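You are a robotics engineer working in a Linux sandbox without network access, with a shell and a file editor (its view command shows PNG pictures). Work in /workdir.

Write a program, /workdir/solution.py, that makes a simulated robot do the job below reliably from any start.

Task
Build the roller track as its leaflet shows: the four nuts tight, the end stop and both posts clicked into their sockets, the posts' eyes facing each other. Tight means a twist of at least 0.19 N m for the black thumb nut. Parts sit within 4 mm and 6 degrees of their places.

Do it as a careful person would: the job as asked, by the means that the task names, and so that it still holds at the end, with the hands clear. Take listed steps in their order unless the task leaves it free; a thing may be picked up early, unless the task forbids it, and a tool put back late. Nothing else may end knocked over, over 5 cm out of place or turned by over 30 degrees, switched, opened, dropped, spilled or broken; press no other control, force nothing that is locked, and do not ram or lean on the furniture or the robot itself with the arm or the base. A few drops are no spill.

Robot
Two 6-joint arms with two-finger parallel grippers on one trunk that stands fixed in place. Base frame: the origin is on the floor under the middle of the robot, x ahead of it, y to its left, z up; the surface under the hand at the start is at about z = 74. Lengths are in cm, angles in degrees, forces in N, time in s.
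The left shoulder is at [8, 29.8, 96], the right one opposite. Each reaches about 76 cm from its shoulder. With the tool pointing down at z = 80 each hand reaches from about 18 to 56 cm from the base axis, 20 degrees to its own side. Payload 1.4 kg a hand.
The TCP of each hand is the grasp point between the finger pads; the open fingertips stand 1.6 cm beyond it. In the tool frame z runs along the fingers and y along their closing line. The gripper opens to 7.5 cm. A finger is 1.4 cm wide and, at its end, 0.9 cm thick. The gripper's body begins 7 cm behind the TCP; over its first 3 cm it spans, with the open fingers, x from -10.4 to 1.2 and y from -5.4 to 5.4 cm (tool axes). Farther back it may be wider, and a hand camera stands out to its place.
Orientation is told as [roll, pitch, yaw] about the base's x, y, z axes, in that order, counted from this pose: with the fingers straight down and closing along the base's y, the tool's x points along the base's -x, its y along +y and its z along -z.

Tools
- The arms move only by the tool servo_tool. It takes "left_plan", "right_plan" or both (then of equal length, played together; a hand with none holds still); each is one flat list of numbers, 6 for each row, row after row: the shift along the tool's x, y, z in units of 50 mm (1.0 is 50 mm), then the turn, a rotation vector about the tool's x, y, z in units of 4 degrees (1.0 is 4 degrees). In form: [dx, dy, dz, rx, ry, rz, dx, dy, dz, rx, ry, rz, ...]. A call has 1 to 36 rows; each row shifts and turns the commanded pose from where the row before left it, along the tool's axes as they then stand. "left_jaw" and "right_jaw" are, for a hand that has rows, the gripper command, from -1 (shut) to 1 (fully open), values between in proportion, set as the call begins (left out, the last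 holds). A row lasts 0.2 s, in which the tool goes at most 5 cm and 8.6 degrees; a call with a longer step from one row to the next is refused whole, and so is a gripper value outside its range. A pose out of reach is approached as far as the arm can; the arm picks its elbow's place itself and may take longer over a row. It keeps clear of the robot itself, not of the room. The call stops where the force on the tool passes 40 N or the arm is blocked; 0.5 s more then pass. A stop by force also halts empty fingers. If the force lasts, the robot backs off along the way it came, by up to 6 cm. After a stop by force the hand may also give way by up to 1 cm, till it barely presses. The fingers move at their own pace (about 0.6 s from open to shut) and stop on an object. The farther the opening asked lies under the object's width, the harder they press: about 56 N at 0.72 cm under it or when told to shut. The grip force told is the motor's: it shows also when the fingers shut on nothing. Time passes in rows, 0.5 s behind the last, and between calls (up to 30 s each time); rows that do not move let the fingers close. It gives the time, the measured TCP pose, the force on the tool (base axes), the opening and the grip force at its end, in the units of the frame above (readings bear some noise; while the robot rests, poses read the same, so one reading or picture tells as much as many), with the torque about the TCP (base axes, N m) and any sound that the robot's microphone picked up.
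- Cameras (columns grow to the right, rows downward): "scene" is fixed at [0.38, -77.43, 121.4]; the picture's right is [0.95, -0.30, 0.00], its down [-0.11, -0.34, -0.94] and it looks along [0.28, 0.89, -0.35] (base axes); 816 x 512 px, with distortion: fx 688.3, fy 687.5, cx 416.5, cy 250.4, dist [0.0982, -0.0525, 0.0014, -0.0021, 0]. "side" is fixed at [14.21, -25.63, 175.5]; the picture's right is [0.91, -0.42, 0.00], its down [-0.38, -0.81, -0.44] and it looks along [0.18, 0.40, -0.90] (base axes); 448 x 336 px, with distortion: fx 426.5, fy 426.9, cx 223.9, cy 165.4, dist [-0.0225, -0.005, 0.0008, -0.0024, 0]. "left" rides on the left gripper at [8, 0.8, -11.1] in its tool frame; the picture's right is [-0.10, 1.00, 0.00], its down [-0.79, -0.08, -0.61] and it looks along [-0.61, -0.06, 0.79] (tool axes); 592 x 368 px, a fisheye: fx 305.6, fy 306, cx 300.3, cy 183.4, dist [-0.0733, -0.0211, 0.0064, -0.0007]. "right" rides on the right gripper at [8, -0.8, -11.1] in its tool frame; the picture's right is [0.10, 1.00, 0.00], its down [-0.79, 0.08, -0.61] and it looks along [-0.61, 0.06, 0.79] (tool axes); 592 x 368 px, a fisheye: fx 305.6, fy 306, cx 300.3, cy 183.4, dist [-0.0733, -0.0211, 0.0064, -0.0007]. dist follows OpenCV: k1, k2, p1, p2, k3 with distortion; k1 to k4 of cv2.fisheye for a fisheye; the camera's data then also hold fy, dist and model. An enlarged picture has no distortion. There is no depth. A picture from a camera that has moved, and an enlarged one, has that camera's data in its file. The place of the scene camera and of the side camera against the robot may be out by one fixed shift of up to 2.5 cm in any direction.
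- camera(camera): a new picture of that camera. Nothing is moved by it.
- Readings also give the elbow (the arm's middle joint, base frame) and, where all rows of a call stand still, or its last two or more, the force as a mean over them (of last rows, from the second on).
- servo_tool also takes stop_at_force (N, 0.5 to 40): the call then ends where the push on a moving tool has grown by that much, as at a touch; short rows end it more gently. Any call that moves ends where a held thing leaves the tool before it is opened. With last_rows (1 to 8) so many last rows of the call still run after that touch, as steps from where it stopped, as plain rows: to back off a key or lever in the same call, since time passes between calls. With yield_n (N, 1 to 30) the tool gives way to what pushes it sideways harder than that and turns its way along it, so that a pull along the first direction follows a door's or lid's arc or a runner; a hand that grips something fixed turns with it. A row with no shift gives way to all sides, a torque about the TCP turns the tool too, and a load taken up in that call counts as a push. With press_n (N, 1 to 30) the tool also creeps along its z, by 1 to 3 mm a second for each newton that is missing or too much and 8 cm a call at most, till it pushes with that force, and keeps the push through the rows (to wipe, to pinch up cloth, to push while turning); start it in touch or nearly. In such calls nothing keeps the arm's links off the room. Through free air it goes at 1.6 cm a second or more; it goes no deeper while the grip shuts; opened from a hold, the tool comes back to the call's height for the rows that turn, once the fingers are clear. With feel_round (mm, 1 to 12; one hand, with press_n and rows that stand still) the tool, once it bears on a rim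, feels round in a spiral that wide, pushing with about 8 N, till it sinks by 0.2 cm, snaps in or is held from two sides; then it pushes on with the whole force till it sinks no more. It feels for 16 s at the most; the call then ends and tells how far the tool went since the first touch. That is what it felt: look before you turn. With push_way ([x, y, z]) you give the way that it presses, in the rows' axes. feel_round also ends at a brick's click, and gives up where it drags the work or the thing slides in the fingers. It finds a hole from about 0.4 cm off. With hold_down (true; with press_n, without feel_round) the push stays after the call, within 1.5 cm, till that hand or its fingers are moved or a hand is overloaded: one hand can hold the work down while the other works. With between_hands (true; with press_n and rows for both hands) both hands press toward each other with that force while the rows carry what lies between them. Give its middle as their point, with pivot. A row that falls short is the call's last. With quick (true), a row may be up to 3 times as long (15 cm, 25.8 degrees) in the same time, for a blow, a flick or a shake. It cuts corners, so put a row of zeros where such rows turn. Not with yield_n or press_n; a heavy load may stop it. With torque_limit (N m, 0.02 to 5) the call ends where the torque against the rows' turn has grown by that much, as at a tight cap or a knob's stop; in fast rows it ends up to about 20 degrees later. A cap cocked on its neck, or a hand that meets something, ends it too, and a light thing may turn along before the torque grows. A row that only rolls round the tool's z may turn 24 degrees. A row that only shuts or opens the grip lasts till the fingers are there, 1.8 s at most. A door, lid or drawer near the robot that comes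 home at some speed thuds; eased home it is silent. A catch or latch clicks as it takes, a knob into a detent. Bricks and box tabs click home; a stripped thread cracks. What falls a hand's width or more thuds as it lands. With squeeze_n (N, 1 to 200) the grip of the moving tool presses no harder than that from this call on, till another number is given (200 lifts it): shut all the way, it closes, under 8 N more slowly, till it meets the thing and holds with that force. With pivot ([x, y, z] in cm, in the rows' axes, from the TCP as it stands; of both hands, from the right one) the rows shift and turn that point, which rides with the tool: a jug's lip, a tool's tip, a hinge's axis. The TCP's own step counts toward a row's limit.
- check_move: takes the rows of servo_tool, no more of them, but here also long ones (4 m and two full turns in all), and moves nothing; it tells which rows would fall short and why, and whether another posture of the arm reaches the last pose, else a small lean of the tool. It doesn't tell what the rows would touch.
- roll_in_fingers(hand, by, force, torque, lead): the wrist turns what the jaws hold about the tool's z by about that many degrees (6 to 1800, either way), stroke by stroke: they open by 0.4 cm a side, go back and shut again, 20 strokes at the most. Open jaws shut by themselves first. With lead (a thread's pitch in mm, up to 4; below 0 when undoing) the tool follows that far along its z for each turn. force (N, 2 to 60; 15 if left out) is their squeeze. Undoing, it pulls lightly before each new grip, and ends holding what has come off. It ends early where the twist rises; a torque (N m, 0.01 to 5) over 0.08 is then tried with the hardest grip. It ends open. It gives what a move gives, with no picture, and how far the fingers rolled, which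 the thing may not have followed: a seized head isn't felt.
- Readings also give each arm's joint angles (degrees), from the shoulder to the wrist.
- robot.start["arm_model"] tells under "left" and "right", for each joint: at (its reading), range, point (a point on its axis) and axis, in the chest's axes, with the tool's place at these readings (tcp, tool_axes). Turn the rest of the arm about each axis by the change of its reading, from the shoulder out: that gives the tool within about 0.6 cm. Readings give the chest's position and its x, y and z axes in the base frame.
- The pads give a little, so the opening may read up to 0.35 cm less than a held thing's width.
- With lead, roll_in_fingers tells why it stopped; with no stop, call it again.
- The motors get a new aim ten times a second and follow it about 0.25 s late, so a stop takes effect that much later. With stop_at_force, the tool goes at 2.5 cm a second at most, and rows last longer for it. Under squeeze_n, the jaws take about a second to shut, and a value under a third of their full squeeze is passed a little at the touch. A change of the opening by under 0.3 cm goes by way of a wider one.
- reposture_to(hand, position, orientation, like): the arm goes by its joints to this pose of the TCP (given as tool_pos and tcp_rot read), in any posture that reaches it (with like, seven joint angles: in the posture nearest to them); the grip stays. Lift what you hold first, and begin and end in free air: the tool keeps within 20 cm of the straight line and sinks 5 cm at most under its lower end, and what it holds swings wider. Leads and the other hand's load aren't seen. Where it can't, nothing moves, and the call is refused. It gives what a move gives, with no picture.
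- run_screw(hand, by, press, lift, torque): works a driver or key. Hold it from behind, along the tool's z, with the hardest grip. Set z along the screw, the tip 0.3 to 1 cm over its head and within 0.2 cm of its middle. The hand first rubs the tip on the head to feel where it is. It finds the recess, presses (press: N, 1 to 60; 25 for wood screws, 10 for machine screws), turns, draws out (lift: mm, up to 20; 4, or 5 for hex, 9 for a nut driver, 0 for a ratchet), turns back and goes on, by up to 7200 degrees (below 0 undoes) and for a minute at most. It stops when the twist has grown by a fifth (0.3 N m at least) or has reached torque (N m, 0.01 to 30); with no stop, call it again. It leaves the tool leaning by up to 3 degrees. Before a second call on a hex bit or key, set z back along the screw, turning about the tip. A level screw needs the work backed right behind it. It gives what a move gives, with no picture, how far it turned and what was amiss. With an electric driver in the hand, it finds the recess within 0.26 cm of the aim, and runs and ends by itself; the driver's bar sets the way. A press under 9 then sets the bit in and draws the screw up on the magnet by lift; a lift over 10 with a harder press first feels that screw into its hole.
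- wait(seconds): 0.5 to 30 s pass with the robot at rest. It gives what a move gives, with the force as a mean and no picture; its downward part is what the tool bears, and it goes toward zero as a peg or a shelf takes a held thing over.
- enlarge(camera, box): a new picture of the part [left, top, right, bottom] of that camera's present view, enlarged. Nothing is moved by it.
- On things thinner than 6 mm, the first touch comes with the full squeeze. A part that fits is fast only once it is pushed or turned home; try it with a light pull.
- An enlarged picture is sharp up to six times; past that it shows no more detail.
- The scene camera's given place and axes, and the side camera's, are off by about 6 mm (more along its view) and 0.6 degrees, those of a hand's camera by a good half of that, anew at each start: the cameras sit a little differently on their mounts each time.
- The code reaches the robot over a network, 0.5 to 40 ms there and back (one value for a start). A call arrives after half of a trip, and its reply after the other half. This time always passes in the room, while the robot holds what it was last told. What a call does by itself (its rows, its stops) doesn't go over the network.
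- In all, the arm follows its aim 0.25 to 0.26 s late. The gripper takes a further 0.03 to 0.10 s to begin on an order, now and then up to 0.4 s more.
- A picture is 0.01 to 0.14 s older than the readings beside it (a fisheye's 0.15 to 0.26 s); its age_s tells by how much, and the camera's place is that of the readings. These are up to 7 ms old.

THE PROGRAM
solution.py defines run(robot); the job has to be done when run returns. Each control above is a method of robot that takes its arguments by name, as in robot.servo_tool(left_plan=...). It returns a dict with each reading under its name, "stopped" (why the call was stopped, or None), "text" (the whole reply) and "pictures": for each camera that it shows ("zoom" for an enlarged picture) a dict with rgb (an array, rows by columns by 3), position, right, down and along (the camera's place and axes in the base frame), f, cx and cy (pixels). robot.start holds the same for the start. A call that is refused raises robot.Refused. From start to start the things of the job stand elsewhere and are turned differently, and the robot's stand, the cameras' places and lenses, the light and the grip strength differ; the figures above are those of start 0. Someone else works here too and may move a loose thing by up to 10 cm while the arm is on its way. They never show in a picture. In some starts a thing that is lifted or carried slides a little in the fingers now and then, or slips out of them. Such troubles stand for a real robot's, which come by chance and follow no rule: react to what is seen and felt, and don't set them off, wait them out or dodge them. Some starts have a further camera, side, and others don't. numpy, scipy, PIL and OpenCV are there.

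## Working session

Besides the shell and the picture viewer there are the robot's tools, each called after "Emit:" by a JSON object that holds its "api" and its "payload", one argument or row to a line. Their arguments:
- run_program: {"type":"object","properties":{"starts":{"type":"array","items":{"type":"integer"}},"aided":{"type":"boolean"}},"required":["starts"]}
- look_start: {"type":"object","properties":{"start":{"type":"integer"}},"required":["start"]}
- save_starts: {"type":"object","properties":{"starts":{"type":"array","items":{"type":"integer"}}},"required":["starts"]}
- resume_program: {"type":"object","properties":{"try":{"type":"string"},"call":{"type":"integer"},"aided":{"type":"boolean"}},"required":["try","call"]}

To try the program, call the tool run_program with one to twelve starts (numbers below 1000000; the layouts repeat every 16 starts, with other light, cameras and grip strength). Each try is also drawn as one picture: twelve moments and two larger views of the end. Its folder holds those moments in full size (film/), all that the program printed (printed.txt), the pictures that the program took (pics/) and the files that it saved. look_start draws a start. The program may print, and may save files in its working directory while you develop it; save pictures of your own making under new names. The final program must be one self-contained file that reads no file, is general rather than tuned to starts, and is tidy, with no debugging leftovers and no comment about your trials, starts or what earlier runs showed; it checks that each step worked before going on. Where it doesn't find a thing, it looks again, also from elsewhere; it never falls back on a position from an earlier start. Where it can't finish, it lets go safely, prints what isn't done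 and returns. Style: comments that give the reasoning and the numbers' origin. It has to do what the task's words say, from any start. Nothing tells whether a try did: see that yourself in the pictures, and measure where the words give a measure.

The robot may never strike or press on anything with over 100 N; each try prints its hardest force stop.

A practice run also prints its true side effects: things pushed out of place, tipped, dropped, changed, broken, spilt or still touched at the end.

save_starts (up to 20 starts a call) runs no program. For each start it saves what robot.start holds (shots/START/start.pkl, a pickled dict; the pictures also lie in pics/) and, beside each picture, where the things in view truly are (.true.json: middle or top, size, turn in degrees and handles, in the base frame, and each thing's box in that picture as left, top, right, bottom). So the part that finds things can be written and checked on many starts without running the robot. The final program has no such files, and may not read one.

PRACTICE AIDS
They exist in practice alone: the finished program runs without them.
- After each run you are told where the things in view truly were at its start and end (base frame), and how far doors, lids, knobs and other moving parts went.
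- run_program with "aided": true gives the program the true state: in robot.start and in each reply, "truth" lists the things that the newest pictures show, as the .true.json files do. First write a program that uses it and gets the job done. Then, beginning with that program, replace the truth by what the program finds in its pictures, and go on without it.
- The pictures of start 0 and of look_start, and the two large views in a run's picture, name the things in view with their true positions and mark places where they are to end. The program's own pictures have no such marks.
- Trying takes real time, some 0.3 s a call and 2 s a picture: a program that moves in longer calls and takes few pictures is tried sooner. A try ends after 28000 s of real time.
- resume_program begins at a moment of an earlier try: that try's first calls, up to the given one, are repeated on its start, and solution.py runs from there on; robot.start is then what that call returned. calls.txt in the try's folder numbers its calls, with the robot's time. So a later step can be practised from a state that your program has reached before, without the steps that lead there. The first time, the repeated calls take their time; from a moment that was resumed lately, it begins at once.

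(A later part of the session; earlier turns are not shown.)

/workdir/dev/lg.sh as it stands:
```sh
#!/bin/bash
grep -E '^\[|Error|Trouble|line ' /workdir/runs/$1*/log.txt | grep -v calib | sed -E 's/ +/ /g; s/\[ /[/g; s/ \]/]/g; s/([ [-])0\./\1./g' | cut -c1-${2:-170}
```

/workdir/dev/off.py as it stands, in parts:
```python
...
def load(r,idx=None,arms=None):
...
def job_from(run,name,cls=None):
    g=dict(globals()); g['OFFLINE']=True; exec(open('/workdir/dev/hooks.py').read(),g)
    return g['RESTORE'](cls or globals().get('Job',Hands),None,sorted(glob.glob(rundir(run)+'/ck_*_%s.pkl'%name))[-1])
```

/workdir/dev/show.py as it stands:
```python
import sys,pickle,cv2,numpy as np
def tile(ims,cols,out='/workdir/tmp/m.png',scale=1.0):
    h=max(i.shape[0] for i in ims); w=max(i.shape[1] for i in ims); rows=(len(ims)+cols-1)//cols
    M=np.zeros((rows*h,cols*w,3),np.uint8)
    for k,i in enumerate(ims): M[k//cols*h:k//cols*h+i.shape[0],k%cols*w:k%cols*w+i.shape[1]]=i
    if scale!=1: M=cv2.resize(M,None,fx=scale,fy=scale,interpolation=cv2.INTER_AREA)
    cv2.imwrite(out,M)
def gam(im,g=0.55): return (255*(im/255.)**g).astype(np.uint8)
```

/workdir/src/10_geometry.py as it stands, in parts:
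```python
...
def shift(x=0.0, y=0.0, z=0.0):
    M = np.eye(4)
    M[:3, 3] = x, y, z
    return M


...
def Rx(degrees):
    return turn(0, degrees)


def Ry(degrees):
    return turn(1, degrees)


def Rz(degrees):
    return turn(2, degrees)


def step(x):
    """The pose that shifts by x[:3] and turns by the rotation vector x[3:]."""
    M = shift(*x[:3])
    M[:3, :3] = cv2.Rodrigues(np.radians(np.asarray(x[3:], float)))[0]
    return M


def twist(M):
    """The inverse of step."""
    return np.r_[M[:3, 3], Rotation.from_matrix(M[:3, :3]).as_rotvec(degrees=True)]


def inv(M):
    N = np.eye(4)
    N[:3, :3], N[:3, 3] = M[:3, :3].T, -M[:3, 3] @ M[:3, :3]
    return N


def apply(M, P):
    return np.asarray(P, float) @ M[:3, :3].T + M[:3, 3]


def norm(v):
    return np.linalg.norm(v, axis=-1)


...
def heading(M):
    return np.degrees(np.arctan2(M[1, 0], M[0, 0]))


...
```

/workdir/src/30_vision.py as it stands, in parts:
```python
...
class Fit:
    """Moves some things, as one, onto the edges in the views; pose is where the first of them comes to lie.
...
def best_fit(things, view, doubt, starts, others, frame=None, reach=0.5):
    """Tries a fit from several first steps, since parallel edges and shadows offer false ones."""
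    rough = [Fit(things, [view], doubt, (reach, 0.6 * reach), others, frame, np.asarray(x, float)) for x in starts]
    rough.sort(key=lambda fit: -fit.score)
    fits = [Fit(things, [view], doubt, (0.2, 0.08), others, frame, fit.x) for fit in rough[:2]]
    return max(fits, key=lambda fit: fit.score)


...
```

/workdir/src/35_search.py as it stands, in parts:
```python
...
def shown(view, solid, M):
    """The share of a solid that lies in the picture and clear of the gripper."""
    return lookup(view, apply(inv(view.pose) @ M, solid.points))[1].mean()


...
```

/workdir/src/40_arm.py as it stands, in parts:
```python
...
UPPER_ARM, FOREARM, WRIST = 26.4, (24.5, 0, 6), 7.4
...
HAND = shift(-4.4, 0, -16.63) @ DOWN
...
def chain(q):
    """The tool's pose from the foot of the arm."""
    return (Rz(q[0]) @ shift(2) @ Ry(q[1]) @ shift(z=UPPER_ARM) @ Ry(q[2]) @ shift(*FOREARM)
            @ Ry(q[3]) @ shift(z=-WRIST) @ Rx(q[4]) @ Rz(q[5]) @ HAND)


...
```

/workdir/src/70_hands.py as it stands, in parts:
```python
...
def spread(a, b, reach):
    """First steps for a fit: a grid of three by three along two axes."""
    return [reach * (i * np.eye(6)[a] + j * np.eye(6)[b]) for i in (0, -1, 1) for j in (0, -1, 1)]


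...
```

Emit:
{"api": "run_program", "payload": {
  "starts": [17,18,19,20]
}}

```text
start 17: the program ran to its end; ended at 204 s after 99 calls; force stops 0; side effects: none; picture: runs/016_start17/film.png
truly, at the start (base frame, cm): track bed middle [43.9, 29.2, 77.9], turned -93.0 degrees; notched side plate middle [57.0, 21.1, 77.1], turned -91.0 degrees; guide rail middle [61.7, -4.5, 74.6], turned -91.0 degrees; notched side plate middle [62.2, 21.0, 77.1], turned -91.0 degrees; guide rail middle [67.2, -9.8, 74.6], turned -94.0 degrees; track roller middle [38.8, 2.6, 76.0], turned -83.0 degrees; track roller middle [39.2, -1.0, 76.0], turned -83.0 degrees; track roller middle [39.7, -4.5, 76.0], turned -83.0 degrees; track roller middle [40.1, -8.1, 76.0], turned -83.0 degrees; track roller middle [40.6, -11.7, 76.0], turned -83.0 degrees; black thumb nut middle [41.1, 11.2, 74.7], turned -69.0 degrees; black thumb nut middle [48.2, -11.5, 74.7], turned 85.0 degrees; black thumb nut middle [55.5, -16.2, 74.7], turned 92.0 degrees; black thumb nut middle [57.5, 2.1, 74.7], turned -31.0 degrees; light sender middle [48.3, -4.6, 78.2], turned 26.0 degrees; reflector post middle [68.8, 32.8, 78.2], turned 125.0 degrees
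truly, at the end (base frame, cm): track bed middle [43.9, 29.2, 77.9], turned -93.0 degrees; notched side plate middle [57.0, 21.1, 77.1], turned -91.0 degrees; guide rail middle [61.7, -4.5, 74.6], turned -91.0 degrees; notched side plate middle [62.2, 21.0, 77.1], turned -91.0 degrees; guide rail middle [67.2, -9.8, 74.6], turned -94.0 degrees; track roller middle [38.8, 2.6, 76.0], turned -83.0 degrees; track roller middle [39.2, -1.0, 76.0], turned -83.0 degrees; track roller middle [39.7, -4.5, 76.0], turned -83.0 degrees; track roller middle [40.1, -8.1, 76.0], turned -83.0 degrees; track roller middle [40.6, -11.7, 76.0], turned -83.0 degrees; black thumb nut middle [41.1, 11.2, 74.7], turned -69.0 degrees; black thumb nut middle [48.2, -11.5, 74.7], turned 85.0 degrees; black thumb nut middle [55.5, -16.2, 74.7], turned 92.0 degrees; black thumb nut middle [57.5, 2.1, 74.7], turned -31.0 degrees; light sender middle [48.3, -4.6, 78.2], turned 26.0 degrees; reflector post middle [68.8, 32.8, 78.2], turned 125.0 degrees

start 18: the program ran to its end; ended at 205 s after 100 calls; force stops 0; side effects: none; picture: runs/016_start18/film.png
truly, at the start (base frame, cm): track bed middle [33.9, 32.3, 77.9], turned -95.0 degrees; notched side plate middle [46.7, 31.0, 77.1], turned -90.0 degrees; guide rail middle [53.2, 2.1, 74.6], turned 93.0 degrees; notched side plate middle [51.9, 31.0, 77.1], turned -90.0 degrees; guide rail middle [58.2, 8.6, 74.6], turned -87.0 degrees; track roller middle [31.1, 12.6, 76.0], turned -91.0 degrees; track roller middle [31.1, 9.0, 76.0], turned -91.0 degrees; track roller middle [31.1, 5.4, 76.0], turned -91.0 degrees; track roller middle [31.0, 1.8, 76.0], turned -91.0 degrees; track roller middle [31.0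, -1.8, 76.0], turned -91.0 degrees; black thumb nut middle [57.1, 28.2, 74.7], turned 37.0 degrees; black thumb nut middle [50.3, 44.9, 74.7], turned 158.0 degrees; black thumb nut middle [45.5, 4.2, 74.7], turned 36.0 degrees; black thumb nut middle [33.3, -7.6, 74.7], turned 103.0 degrees; light sender middle [56.7, 23.6, 78.2], turned 83.0 degrees; reflector post middle [42.4, 14.3, 78.2], turned -72.0 degrees
truly, at the end (base frame, cm): track bed middle [33.9, 32.3, 77.9], turned -95.0 degrees; notched side plate middle [46.7, 31.0, 77.1], turned -90.0 degrees; guide rail middle [53.2, 2.1, 74.6], turned 93.0 degrees; notched side plate middle [51.9, 31.0, 77.1], turned -90.0 degrees; guide rail middle [58.2, 8.6, 74.6], turned -87.0 degrees; track roller middle [31.1, 12.6, 76.0], turned -91.0 degrees; track roller middle [31.1, 9.0, 76.0], turned -91.0 degrees; track roller middle [31.1, 5.4, 76.0], turned -91.0 degrees; track roller middle [31.0, 1.8, 76.0], turned -91.0 degrees; track roller middle [31.0, -1.8, 76.0], turned -91.0 degrees; black thumb nut middle [57.1, 28.2, 74.7], turned 37.0 degrees; black thumb nut middle [50.3, 44.9, 74.7], turned 158.0 degrees; black thumb nut middle [45.5, 4.2, 74.7], turned 36.0 degrees; black thumb nut middle [33.3, -7.6, 74.7], turned 103.0 degrees; light sender middle [56.7, 23.6, 78.2], turned 83.0 degrees; reflector post middle [42.4, 14.3, 78.2], turned -72.0 degrees

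start 19: the program ran to its end; ended at 206 s after 99 calls; force stops 0; side effects: none; picture: runs/016_start19/film.png
truly, at the start (base frame, cm): track bed middle [34.3, 36.5, 77.9], turned 91.0 degrees; notched side plate middle [50.2, 37.5, 77.1], turned -108.0 degrees; guide rail middle [50.5, -10.6, 74.6], turned -2.0 degrees; notched side plate middle [55.1, 35.9, 77.1], turned -108.0 degrees; guide rail middle [54.7, 6.9, 74.6], turned 121.0 degrees; track roller middle [29.8, 12.2, 76.0], turned -93.0 degrees; track roller middle [29.7, 8.6, 76.0], turned -93.0 degrees; track roller middle [29.5, 5.0, 76.0], turned -93.0 degrees; track roller middle [29.3, 1.4, 76.0], turned -93.0 degrees; track roller middle [29.2, -2.2, 76.0], turned -93.0 degrees; black thumb nut middle [58.4, 21.7, 74.7], turned 124.0 degrees; black thumb nut middle [20.4, 5.2, 74.7], turned -171.0 degrees; black thumb nut middle [22.4, 22.6, 74.7], turned -41.0 degrees; black thumb nut middle [22.5, -11.8, 74.7], turned -129.0 degrees; light sender middle [32.5, 19.0, 78.2], turned -160.0 degrees; reflector post middle [44.0, 20.0, 78.2], turned -4.0 degrees
truly, at the end (base frame, cm): track bed middle [34.3, 36.5, 77.9], turned 91.0 degrees; notched side plate middle [50.2, 37.5, 77.1], turned -108.0 degrees; guide rail middle [50.5, -10.6, 74.6], turned -2.0 degrees; notched side plate middle [55.1, 35.9, 77.1], turned -108.0 degrees; guide rail middle [54.7, 6.9, 74.6], turned 121.0 degrees; track roller middle [29.8, 12.2, 76.0], turned -93.0 degrees; track roller middle [29.7, 8.6, 76.0], turned -93.0 degrees; track roller middle [29.5, 5.0, 76.0], turned -93.0 degrees; track roller middle [29.3, 1.4, 76.0], turned -93.0 degrees; track roller middle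 [29.2, -2.2, 76.0], turned -93.0 degrees; black thumb nut middle [58.4, 21.7, 74.7], turned 124.0 degrees; black thumb nut middle [20.4, 5.2, 74.7], turned -171.0 degrees; black thumb nut middle [22.4, 22.6, 74.7], turned -41.0 degrees; black thumb nut middle [22.5, -11.8, 74.7], turned -129.0 degrees; light sender middle [32.5, 19.0, 78.2], turned -160.0 degrees; reflector post middle [44.0, 20.0, 78.2], turned -4.0 degrees

start 20: the program ran to its end; ended at 202 s after 99 calls; force stops 0; side effects: none; picture: runs/016_start20/film.png
truly, at the start (base frame, cm): track bed middle [44.6, 27.1, 77.9], turned -90.0 degrees; notched side plate middle [59.2, 30.0, 77.1], turned -92.0 degrees; guide rail middle [62.9, 1.6, 74.6], turned -85.0 degrees; notched side plate middle [64.4, 29.8, 77.1], turned -92.0 degrees; guide rail middle [67.2, 1.0, 74.6], turned -90.0 degrees; track roller middle [42.4, 5.8, 76.0], turned -96.0 degrees; track roller middle [42.1, 2.3, 76.0], turned -96.0 degrees; track roller middle [41.7, -1.3, 76.0], turned -96.0 degrees; track roller middle [41.4, -4.9, 76.0], turned -96.0 degrees; track roller middle [41.0, -8.5, 76.0], turned -96.0 degrees; black thumb nut middle [32.0, 19.3, 74.7], turned 167.0 degrees; black thumb nut middle [31.9, -9.8, 74.7], turned -114.0 degrees; black thumb nut middle [55.4, 8.8, 74.7], turned -49.0 degrees; black thumb nut middle [45.4, -14.8, 74.7], turned -32.0 degrees; light sender middle [53.6, -7.6, 78.2], turned -113.0 degrees; reflector post middle [35.8, -14.8, 78.2], turned 65.0 degrees
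truly, at the end (base frame, cm): track bed middle [44.6, 27.1, 77.9], turned -90.0 degrees; notched side plate middle [59.2, 30.0, 77.1], turned -92.0 degrees; guide rail middle [62.9, 1.6, 74.6], turned -85.0 degrees; notched side plate middle [64.4, 29.8, 77.1], turned -92.0 degrees; guide rail middle [67.2, 1.0, 74.6], turned -90.0 degrees; track roller middle [42.4, 5.8, 76.0], turned -96.0 degrees; track roller middle [42.1, 2.3, 76.0], turned -96.0 degrees; track roller middle [41.7, -1.3, 76.0], turned -96.0 degrees; track roller middle [41.4, -4.9, 76.0], turned -96.0 degrees; track roller middle [41.0, -8.5, 76.0], turned -96.0 degrees; black thumb nut middle [32.0, 19.3, 74.7], turned 167.0 degrees; black thumb nut middle [31.9, -9.8, 74.7], turned -114.0 degrees; black thumb nut middle [55.4, 8.8, 74.7], turned -49.0 degrees; black thumb nut middle [45.4, -14.8, 74.7], turned -32.0 degrees; light sender middle [53.6, -7.6, 78.2], turned -113.0 degrees; reflector post middle [35.8, -14.8, 78.2], turned 65.0 degrees
```

```bash
cd /workdir; for s in 17 18 19 20; do ls -l --time-style=full-iso runs/016_start$s/{solution.py,log.txt} | cut -c30-; dev/lg.sh 016_start$s 210 | grep -vE '^\[[0-9. v]*\] \[' ; done
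```

```text
1 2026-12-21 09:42:10.932244814 +0000 runs/016_start17/log.txt
1 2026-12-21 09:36:46.194865820 +0000 runs/016_start17/solution.py
[71.6 v15] leaflet [.63, .63]
[71.6 v15] rail [(0.85, array([62., -5.])), (0.82, array([67., -10.])), (0.48, array([62., -7.])), (0.42, array([62., -1.]))]
[71.6 v15] stop [(0.63, array([48., -19.])), (0.17, array([47., -17.])), (0.16, array([49., -21.]))]
[71.6 v15] sender [(0.65, array([48., -5.])), (0.14, array([49., -4.])), (0.11, array([47., -6.]))]
[88.5 v16] close [.63 .41 .59 .4 .63 .41 .58 .4]
[88.5 v16] eye sender [399. -1096. -772. -102.]
[88.5 v16] nut [(0.66, array([56., -16.])), (0.64, array([41., 11.])), (0.63, array([58., 2.])), (0.62, array([48., -11.])), (0.31, array([56., -16.])), (0.21, array([59., 2.]))]
[88.5 v16] reflector [(0.52, array([69., 33.])), (0.35, array([71., 34.])), (0.33, array([32., 7.]))]
[106.3 v17] close [.47 .63 .49 .68 .47 .62 .49 .68]
[106.3 v17] eye reflector [. -629. -672. -60.]
[106.3 v17] vs truth bed .2 rac 17.9 pla .2 pla .2 rol .0 rol .1 rol .0 rol .1 rol .1 rai .3 rai .3 sen .2 (0) nut .2 nut .2 nut .2 nut .2 ref .3 (-179)
[106.3 v17] CHECK survey cpu 42
2 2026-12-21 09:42:05.563002554 +0000 runs/016_start18/log.txt
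1 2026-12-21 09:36:45.771966910 +0000 runs/016_start18/solution.py
[67.8 v15] leaflet [.6, .45, .29]
[67.8 v15] rail [(0.85, array([58., 8.])), (0.76, array([53., 2.])), (0.39, array([58., 11.])), (0.37, array([53., 5.]))]
[67.8 v15] stop [(0.68, array([48., -5.])), (0.13, array([49., -6.]))]
[67.8 v15] sender [(0.61, array([57., 23.])), (0.19, array([56., 23.])), (0.16, array([55., 24.]))]
[91.5 v16] close [.61 .48 .64 .41 .61 .46 .64 .33]
[91.5 v16] eye sender [-7. -514. 1283. -454.]
[91.5 v16] nut [(0.64, array([33., -8.])), (0.64, array([45., 4.])), (0.52, array([50., 45.])), (0.4, array([57., 28.])), (0.2, array([46., 4.])), (0.19, array([41., 57.]))]
[91.5 v16] reflector [(0.48, array([42., 14.])), (0.27, array([22., 18.])), (0.26, array([47., 57.]))]
[104.8 v17] close [.42 .7 .45 .59 .37 .7 .36 .59]
[104.8 v17] eye reflector [1238. -609. -232. -837.]
[104.8 v17] vs truth bed .1 rac 15.4 pla .1 pla .1 rol .1 rol .1 rol .1 rol .1 rol .1 rai .1 rai .2 sen .1 (0) nut .3 nut .2 nut .3 nut .3 ref .2 (-179)
[104.8 v17] CHECK survey cpu 39
2 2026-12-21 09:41:56.001135770 +0000 runs/016_start19/log.txt
1 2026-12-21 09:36:46.105604279 +0000 runs/016_start19/solution.py
[70.6 v15] leaflet [.61, .48, .5]
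[70.6 v15] rail [(0.81, array([54., 8.])), (0.63, array([50., -10.])), (0.44, array([55., 6.])), (0.4, array([53., 10.]))]
[70.6 v15] stop [(0.73, array([31., -7.])), (0.17, array([34., -7.]))]
[70.6 v15] sender [(0.66, array([32., 20.])), (0.13, array([32., 18.])), (0.13, array([32., 22.]))]
[92.7 v16] close [.57 .41 .61 .42 .57 .41 .61 .42]
[92.7 v16] eye sender [690. -424. -545. -771.]
[92.7 v16] nut [(0.7, array([22., -11.])), (0.65, array([22., 24.])), (0.58, array([58., 22.])), (0.48, array([20., 6.])), (0.22, array([59., 23.])), (0.19, array([40., 58.]))]
[92.7 v16] reflector [(0.67, array([44., 21.])), (0.32, array([22., 18.])), (0.29, array([21., 20.]))]
[104.0 v17] close [.62 .45 .68 .38 .62 .41 .68 .44]
[104.0 v17] eye reflector [794. -229. -824. -1118.]
[104.0 v17] vs truth bed 1.1 rac 18.3 pla .9 pla .9 rol 1.0 rol 1.0 rol 1.0 rol 1.0 rol 1.0 rai 1.1 rai 1.0 sen .9 (0) nut 1.0 nut 1.2 nut .7 nut 1.0 ref .9 (-180)
[104.0 v17] CHECK survey cpu 36
3 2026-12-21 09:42:02.878555384 +0000 runs/016_start20/log.txt
1 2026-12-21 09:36:45.718699077 +0000 runs/016_start20/solution.py
[72.2 v15] leaflet [.63, .62, .37]
[72.2 v15] rail [(0.87, array([63., 1.])), (0.82, array([67., 1.])), (0.47, array([63., -2.])), (0.42, array([67., -2.]))]
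[72.2 v15] stop [(0.65, array([53., 2.])), (0.14, array([55., 2.]))]
[72.2 v15] sender [(0.65, array([53., -8.])), (0.15, array([55., -9.])), (0.12, array([52., -7.]))]
[89.6 v16] close [.57 .45 .64 .46 .57 .44 .62 .45]
[89.6 v16] eye sender [39. -232. -979. -869.]
[89.6 v16] nut [(0.69, array([55., 9.])), (0.68, array([45., -15.])), (0.64, array([32., -10.])), (0.54, array([32., 19.])), (0.16, array([35., -15.])), (0.14, array([29., 59.]))]
[89.6 v16] reflector [(0.6, array([36., -15.])), (0.3, array([59., 54.])), (0.26, array([32., 12.]))]
[101.0 v17] close [.56 .4 .64 .39 .56 .38 .64 .39]
[101.0 v17] eye reflector [568. -502. -802. -665.]
[101.0 v17] vs truth bed .4 rac 17.3 pla .5 pla .5 rol .4 rol .4 rol .4 rol .5 rol .4 rai .5 rai .5 sen .3 (-2) nut .2 nut .3 nut .5 nut .2 ref .3 (-180)
[101.0 v17] CHECK survey cpu 43
```

```bash
cd /workdir/dev; cat > d26.py <<'E'
from off import *
rec={}
for s in (17,18,19,20):
    run='016_start%d'%s; job=job_from(run,'survey'); T=job.things; R=rec[s]=dict(first=job.arms[0].first,told_base=job.arms[0].told_base,errors=job.arms[0].errors,poses=[t.pose for t in T[:3]],obs=[])
    for v in load(run):
        if v.arm.side!='left': continue
        for k in('offsets','base','mount','white'): setattr(v.arm,k,getattr(job.arms[0],k))
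        G=[t for t in T if t.kind!='leaflet']; G0=T[:3]
        cand=[t for t in G0 if shown(v,t.solid,t.pose)>.35]
        for t in cand:
            g=[t]+[x for x in T if x.holder is t]
            f=Fit(g,[v],(2,2,2,3,3,3),(1.5,1,.6,.3,.15,.08),T)
            if f.score<.6: f=best_fit(g,v,(2,2,2,3,3,3),spread(0,1,1.5),T,None,1.)
            if f.score>.6 and f.count>300: R['obs'].append((v.index,G0.index(t),v.read,inv(f.pose)@v.tool,f.information,f.score))
    print(s,len(R['obs']),len({o[0] for o in R['obs']}))
pickle.dump(rec,open('../tmp/rec3.pkl','wb'))
E
python3 d26.py; dev=1; ./lg.sh 016_start19 200 | tail -30 | awk 'NR%3==0'
```

```text
17 56 37
18 49 36
19 43 35
20 58 38
[119.6 v20] [2. 55.52 -53.67 -14.57 20.02 32.9] [.08 -.42 .47 -.23 .24 .01] [-1.2 -.7 .8] [.03, .03, .03] [-.01, -.0, 95.98]
[129.2 v23] [-30.87 56.24 -44.49 -12.13 36.61 -71.56] [.02 -.55 .77 -.71 -.42 .12] [.1 .1 1.1] [-.04, .03, .05] [-.01, -.0, 95.98]
[137.7 v26] [17.55 46.04 -43.53 -16.92 .1 -26.84] [-.03 -.17 .57 .23 .16 -.12] [3.6 .3 .6] [.01, .05, -.02] [-.01, -.0, 95.98]
[147.0 v29] [16.79 56.15 -54.17 -9.58 -31.21 -88.18] [-.04 -.23 .03 -.24 .3 -.09] [-2.6 -.6 -1.2] [.0, .06, .03] [-.01, -.0, 95.98]
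[157.1 v32] [-25.73 27.51 1.18 -22.3 32.78 -13.44] [-.22 .04 .31 -.13 -.25 .2] [1.4 -.3 .] [-.03, .01, .0] [-.01, -.0, 95.98]
[166.4 v35] [-25.71 -5.52 32.54 -60.23 -14.79 10.76] [.03 -.47 .48 -.33 -.11 -.19] [2.2 .4 .] [-.01, -.02, .03] [-.01, -.0, 95.98]
[176.0 v38] [-31.08 -8.23 32.91 -49.98 4.45 57.54] [-.2 -.31 .16 .34 .4 -.12] [-.2 -2. .] [.02, .02, -.01] [-.01, -.0, 95.98]
[183.3 v41] [-13.06 16.48 11.72 -31.13 -21.18 79.61] [-.07 -.45 .48 -.31 .31 -.01] [-1.9 .1 -.2] [.05, -.01, .03] [-.01, -.0, 95.98]
[192.1 v44] [9.57 13.21 31.87 -43.65 -35.87 105.17] [.28 -.34 .49 -. .34 -.51] [.5 .3 .4] [.01, .01, .0] [-.01, -.0, 95.98]
[206.4 v47] [-52.67 2.26 19.66 -12.34 -6.39 -103.03] [-.35 -.28 .32 .04 -.18 .45] [1.2 -.9 .6] [-.02, .06, .0] [-.01, -.0, 95.98]
```

```bash
cd /workdir/dev; cat > d27.py <<'E'
from off import *
rec=pickle.load(open('../tmp/rec3.pkl','rb'))
def frames(q):
    A=Rz(q[0])@shift(2); B=A@Ry(q[1])@shift(z=UPPER_ARM); C=B@Ry(q[2])@shift(*FOREARM); D=C@Ry(q[3])@shift(z=-WRIST); E=D@Rx(q[4]); F=E@Rz(q[5])
    return A,B,C,D,E,F
def levers(q,com=(0,0,-8)):
    "gravity moment arms about joints 2..6 of the hand's centre of mass"
    A,B,C,D,E,F=frames(q); c=apply(F,com); g=np.array([0,0,-1.])
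    t=lambda M,ax,c=c: np.cross(c-M[:3,3],g)@M[:3,ax]
    return np.array([0,t(A,1),t(B,1),t(C,1),t(D,0),t(E,2)])
def model(x,q,first,kind):
    off=x[:6]; sh=x[6:9]
    def true(q):
        d=off.copy()
        if 'flex' in kind: d=d+x[9:15]*levers(q,(x[15],0,-8))*.01
        if 'lin' in kind: d=d+x[9:15]*q*.01
        if 'sin' in kind: d=d+x[9:15]*np.sin(np.radians(q))+x[22:28]*(1-np.cos(np.radians(q)))
        if 'back' in kind: d=d+x[22:28]*np.tanh(levers(q,(x[15],0,-8))/.7)
        M=chain(q+d)
        return M@step(x[16:22]) if 'mount' in kind else M
    return shift(*(chain(first)[:3,3]-true(first)[:3,3]+sh))@true(q)
for kind in (sys.argv[1:] or ['','mount','flex','flex mount','lin mount','sin mount','flex back mount']):
  print('==',kind)
  for s,R in rec.items():
    def res(x):
        out=[]
        for i,k,q,N,H,sc in R['obs']:
            P=shift(x[28+3*k],x[29+3*k],74)@Rz(x[30+3*k]); M=shift(*R['told_base'])@model(x,q,R['first'],kind)
            e=twist(inv(M)@P@N); out.append(e/[.1,.1,.1,.2,.2,.2])
        return np.r_[np.ravel(out),x[:6]/5,x[6:9]/.5,x[9:15]/10,(x[15]+2)/2,x[16:19]/.3,x[19:22]/.5,x[22:28]/3]
    x=np.r_[R['errors'],np.zeros(19),np.ravel([[*M[:2,3],heading(M)] for M in R['poses']])]
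    r=least_squares(res,x,loss='soft_l1',f_scale=2,max_nfev=15); e=r.fun[:6*len(R['obs'])].reshape(-1,6)*[.1,.1,.1,.2,.2,.2]; x=r.x
    print(s,'rms',e.std(0),'max %.2f'%norm(e[:,:3]).max(),'off',x[:6],'sh',x[6:9],*(['k',x[9:16]] if kind not in('','mount') else []),*(['m',x[16:22]] if 'mount' in kind else []),*(['b',x[22:28]] if 'sin' in kind or 'back' in kind else []))
E
python3 d27.py | sed -E 's/ +/ /g; s/\[ /[/g; s/ \]/]/g; s/([ [-])0\./\1./g'
```

```text
Still running in the background as job /tmp/bash_jobs.1000/9189d8705004 (pid 4170).
```

```bash
kill -- -$(cat /tmp/bash_jobs.1000/9189d8705004/pid); cd /workdir/dev; cat > d27.py <<'E'
from off import *
rec=pickle.load(open('../tmp/rec3.pkl','rb'))
def T(ax,d):
    M=np.tile(np.eye(4),(len(d),1,1)); i,j=(ax+1)%3,(ax+2)%3; c,s=np.cos(np.radians(d)),np.sin(np.radians(d)); M[:,i,i]=M[:,j,j]=c; M[:,j,i]=s; M[:,i,j]=-s; return M
def frames(q):
    A=T(2,q[:,0])@shift(2); B=A@T(1,q[:,1])@shift(z=UPPER_ARM); C=B@T(1,q[:,2])@shift(*FOREARM); D=C@T(1,q[:,3])@shift(z=-WRIST); E=D@T(0,q[:,4]); F=E@T(2,q[:,5])
    return A,B,C,D,E,F
def levers(q,com):
    A,B,C,D,E,F=frames(q); c=(F@np.r_[com,1])[:,:3]; g=np.array([0,0,-1.])
    t=lambda M,ax: (np.cross(c-M[:,:3,3],g)*M[:,:3,ax]).sum(1)
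    return np.c_[0*q[:,0],t(A,1),t(B,1),t(C,1),t(D,0),t(E,2)]
def model(x,q,first,kind):
    q=np.vstack([first,q]); d=x[:6]+0*q
    if 'flex' in kind: d=d+x[9:15]*levers(q,(x[15],0,-8))*.01
    if 'lin' in kind: d=d+x[9:15]*q*.01
    if 'sin' in kind: d=d+x[9:15]*np.sin(np.radians(q))+x[22:28]*(1-np.cos(np.radians(q)))
    if 'back' in kind: d=d+x[22:28]*np.tanh(levers(q,(x[15],0,-8))/.7)
    M=frames(q+d)[-1]@HAND
    if 'mount' in kind: M=M@step(x[16:22])
    return shift(*(chain(first)[:3,3]-M[0,:3,3]+x[6:9]))@M[1:]
if __name__=='__main__':
 for kind in (sys.argv[1:] or ['','mount','flex','flex mount','lin mount','sin mount','flex back mount']):
  print('==',kind)
  for s,R in rec.items():
    K=np.array([o[1] for o in R['obs']]); Q=np.array([o[2] for o in R['obs']]); N=np.array([o[3] for o in R['obs']])
    def res(x):
        p=x[28:].reshape(3,3); P=T(2,p[:,2]); P[:,:2,3]=p[:,:2]; P[:,2,3]=74
        E=np.linalg.inv(shift(*R['told_base'])@model(x,Q,R['first'],kind))@P[K]@N
        e=np.c_[E[:,:3,3],np.degrees(np.c_[E[:,2,1]-E[:,1,2],E[:,0,2]-E[:,2,0],E[:,1,0]-E[:,0,1]]/2)]/[.1,.1,.1,.2,.2,.2]
        return np.r_[e.ravel(),x[:6]/5,x[6:9]/.5,x[9:15]/10,(x[15]+2)/2,x[16:19]/.3,x[19:22]/.5,x[22:28]/3]
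    x=np.r_[R['errors'],np.zeros(19),np.ravel([[*M[:2,3],heading(M)] for M in R['poses']])]
    r=least_squares(res,least_squares(res,x,max_nfev=8).x,loss='soft_l1',f_scale=2,max_nfev=15); e=r.fun[:6*len(K)].reshape(-1,6)*[.1,.1,.1,.2,.2,.2]; x=r.x
    print(s,'rms',e.std(0),'max %.2f'%norm(e[:,:3]).max(),'off',x[:6],'sh',x[6:9],*(['k',x[9:16]] if kind not in('','mount') else []),*(['m',x[16:22]] if 'mount' in kind else []),*(['b',x[22:28]] if 'sin' in kind or 'back' in kind else []),flush=True)
E
timeout 200 python3 d27.py | sed -E 's/ +/ /g; s/\[ /[/g; s/ \]/]/g; s/([ [-])0\./\1./g'
```

```text
== 
17 rms [.11 .09 .16 .28 .32 .12] max 1.12 off [. .33 -.29 -1.02 -.43 4.81] sh [. -. .01]
18 rms [.08 .09 .07 .27 .28 .15] max .36 off [. .14 -.26 -.57 -2.08 2.54] sh [. -. .02]
19 rms [.1 .13 .14 .37 .38 .23] max .57 off [-. -.16 -.74 5.61 .71 1.95] sh [-. . -.02]
20 rms [.11 .12 .08 .26 .21 .12] max .48 off [. .15 .18 2.67 -.27 -.44] sh [. . .05]
== mount
17 rms [.1 .07 .16 .25 .31 .13] max 1.11 off [. .22 -.32 -1.04 -.49 4.7] sh [. . .01] m [.09 -.14 -.05 -.13 .2 -.01]
18 rms [.08 .06 .07 .21 .24 .16] max .25 off [. .03 -.08 -.9 -2.04 2.46] sh [. . .] m [.1 -.11 -.14 . .39 -.]
19 rms [.08 .12 .14 .37 .38 .23] max .57 off [. .01 -.86 5.56 .69 1.94] sh [. -. .] m [.13 .08 -.02 -.03 -.01 -.04]
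20 rms [.08 .09 .07 .24 .19 .13] max .45 off [. .24 .17 2.45 -.26 -.41] sh [. -. .1] m [.21 .02 -.09 -.04 .21 -.]
== flex
17 rms [.11 .08 .16 .23 .3 .12] max 1.07 off [. -.34 .02 -1.05 -.4 4.8] sh [. . .03] k [-. .97 -1.16 4.49 3.39 -1.25 4.8]
18 rms [.07 .07 .07 .22 .21 .14] max .26 off [. -.43 .27 -.8 -2.02 2.61] sh [. . .03] k [-. .86 -1.33 5.32 5.64 -.44 6.7]
19 rms [.11 .12 .13 .32 .38 .19] max .56 off [-. -.59 -.57 5.52 .74 1.96] sh [. -. .01] k [. .71 -.44 5.5 2.62 -14.62 2.37]
20 rms [.1 .1 .07 .21 .16 .12] max .46 off [. -.82 .4 2.64 -.25 -.43] sh [-. -. .07] k [. 1.36 -.69 4.52 4.95 -2.87 5.94]
== flex mount
17 rms [.1 .07 .15 .24 .29 .12] max 1.08 off [. -.47 . -.89 -.48 4.69] sh [. -. .02] k [-. 1.05 -1.28 3.84 3.06 -4.05 -1.18] m [.08 -.14 -. -.14 .21 -.01]
18 rms [.07 .06 .07 .2 .21 .13] max .25 off [-. -.5 .16 -.67 -2.03 2.5] sh [. -. .01] k [. .92 -1.33 5.87 2.45 -10.11 -2.78] m [.11 -.1 -.08 -.03 .46 -.]
19 rms [.08 .12 .14 .32 .37 .19] max .60 off [-. -.07 -.45 5.5 .73 1.9] sh [-. -. -.01] k [. .22 -1.79 7.26 3.75 10.95 -2.6] m [.17 .07 .14 -.04 .05 -.03]
20 rms [.08 .08 .07 .2 .16 .11] max .41 off [. -.63 .14 2.59 -.3 -.41] sh [. -. .13] k [. 1.39 .02 3.35 3.6 .52 -1.78] m [.21 .03 -.02 -.07 .26 -.]
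== lin mount
17 rms [.1 .07 .15 .24 .29 .11] max 1.10 off [-. -.44 -.34 -.78 -.49 4.7] sh [. . -.] k [.26 .46 -.21 -.68 -.28 -.06 -2.] m [.08 -.14 . -.15 .2 -.01]
18 rms [.07 .06 .07 .21 .21 .14] max .25 off [. -.45 -.06 -.76 -2.03 2.47] sh [. -. -.01] k [.17 .23 -.36 -.96 -.37 -.07 -2.] m [.08 -.1 -.1 -.02 .38 -.]
19 rms [.08 .11 .14 .34 .36 .2] max .60 off [-. -.03 -.93 5.3 .72 1.95] sh [. . -.02] k [-.26 -.37 -.7 -1.43 -.43 -.1 -2.] m [.12 .07 .03 -.05 -.03 -.03]
20 rms [.09 .08 .07 .2 .16 .11] max .44 off [. -.32 .45 2.32 -.29 -.41] sh [-. . .06] k [.13 .1 -.55 -.78 -.41 -.12 -2.] m [.21 .02 -.07 -.06 .22 -.]
== sin mount
17 rms [.1 .07 .16 .24 .29 .12] max 1.11 off [-. -.47 -.38 -.76 -.46 4.7] sh [-. . .01] k [.17 .42 -.08 -.36 -.17 -.04 -2.] m [.08 -.14 .01 -.14 .19 -.01] b [.02 -.14 .24 .21 -.59 -.01]
18 rms [.07 .06 .07 .2 .21 .14] max .24 off [-. -.42 -.02 -.65 -2.05 2.49] sh [. . -.01] k [.05 .09 -.2 .16 -.24 -.07 -2.] m [.09 -.1 -.09 -.02 .38 -.] b [-.25 .15 -.07 1.17 .3 -.03]
19 rms [.08 .11 .14 .32 .36 .19] max .57 off [-. .17 -.81 4.94 .67 1.92] sh [. . .] k [-.17 -.88 -.41 -1.24 -.29 -.08 -2.] m [.11 .07 .03 -.06 -.03 -.03] b [.05 .93 .48 -.42 .63 .01]
20 rms [.07 .08 .08 .21 .16 .11] max .40 off [. -.23 .31 2.16 -.27 -.42] sh [. . .09] k [.04 .29 -.2 -.91 -.29 -.09 -2.] m [.21 .04 -.04 -.06 .24 -.] b [-.12 -.48 .72 -.42 -.36 .01]
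== flex back mount
17 rms [.1 .07 .15 .24 .3 .12] max 1.08 off [-. -.28 -.05 -.97 -.48 4.69] sh [-. -. .01] k [-. .89 -.86 2.31 1.36 .75 -1.32] m [.09 -.14 .01 -.13 .22 -.01] b [. -.1 -.02 .07 .05 -.08]
18 rms [.07 .06 .07 .2 .2 .14] max .25 off [. -.45 .2 -.63 -2.03 2.52] sh [-. -. .01] k [-. 1.12 -1.95 12.2 1.03 -3.34 -2.22] m [.11 -.1 -.09 -.03 .45 -.] b [-. -.16 .07 -.16 .05 -.11]
19 rms [.08 .12 .13 .31 .36 .19] max .60 off [. .04 -.39 5.48 .72 1.9] sh [. . -.02] k [-. .01 -1.56 5.52 -3.03 2.69 -2.91] m [.18 .06 .15 -.02 .06 -.03] b [-. .02 -.14 .08 .26 .11]
20 rms [.08 .08 .07 .2 .15 .1] max .43 off [. -.42 .26 2.37 -.29 -.4] sh [-. -. .1] k [-. 1.25 -.42 2.52 2.31 -.32 -.62] m [.21 .03 -.02 -.07 .22 -.] b [-. -.15 .09 .2 .05 .07]
```

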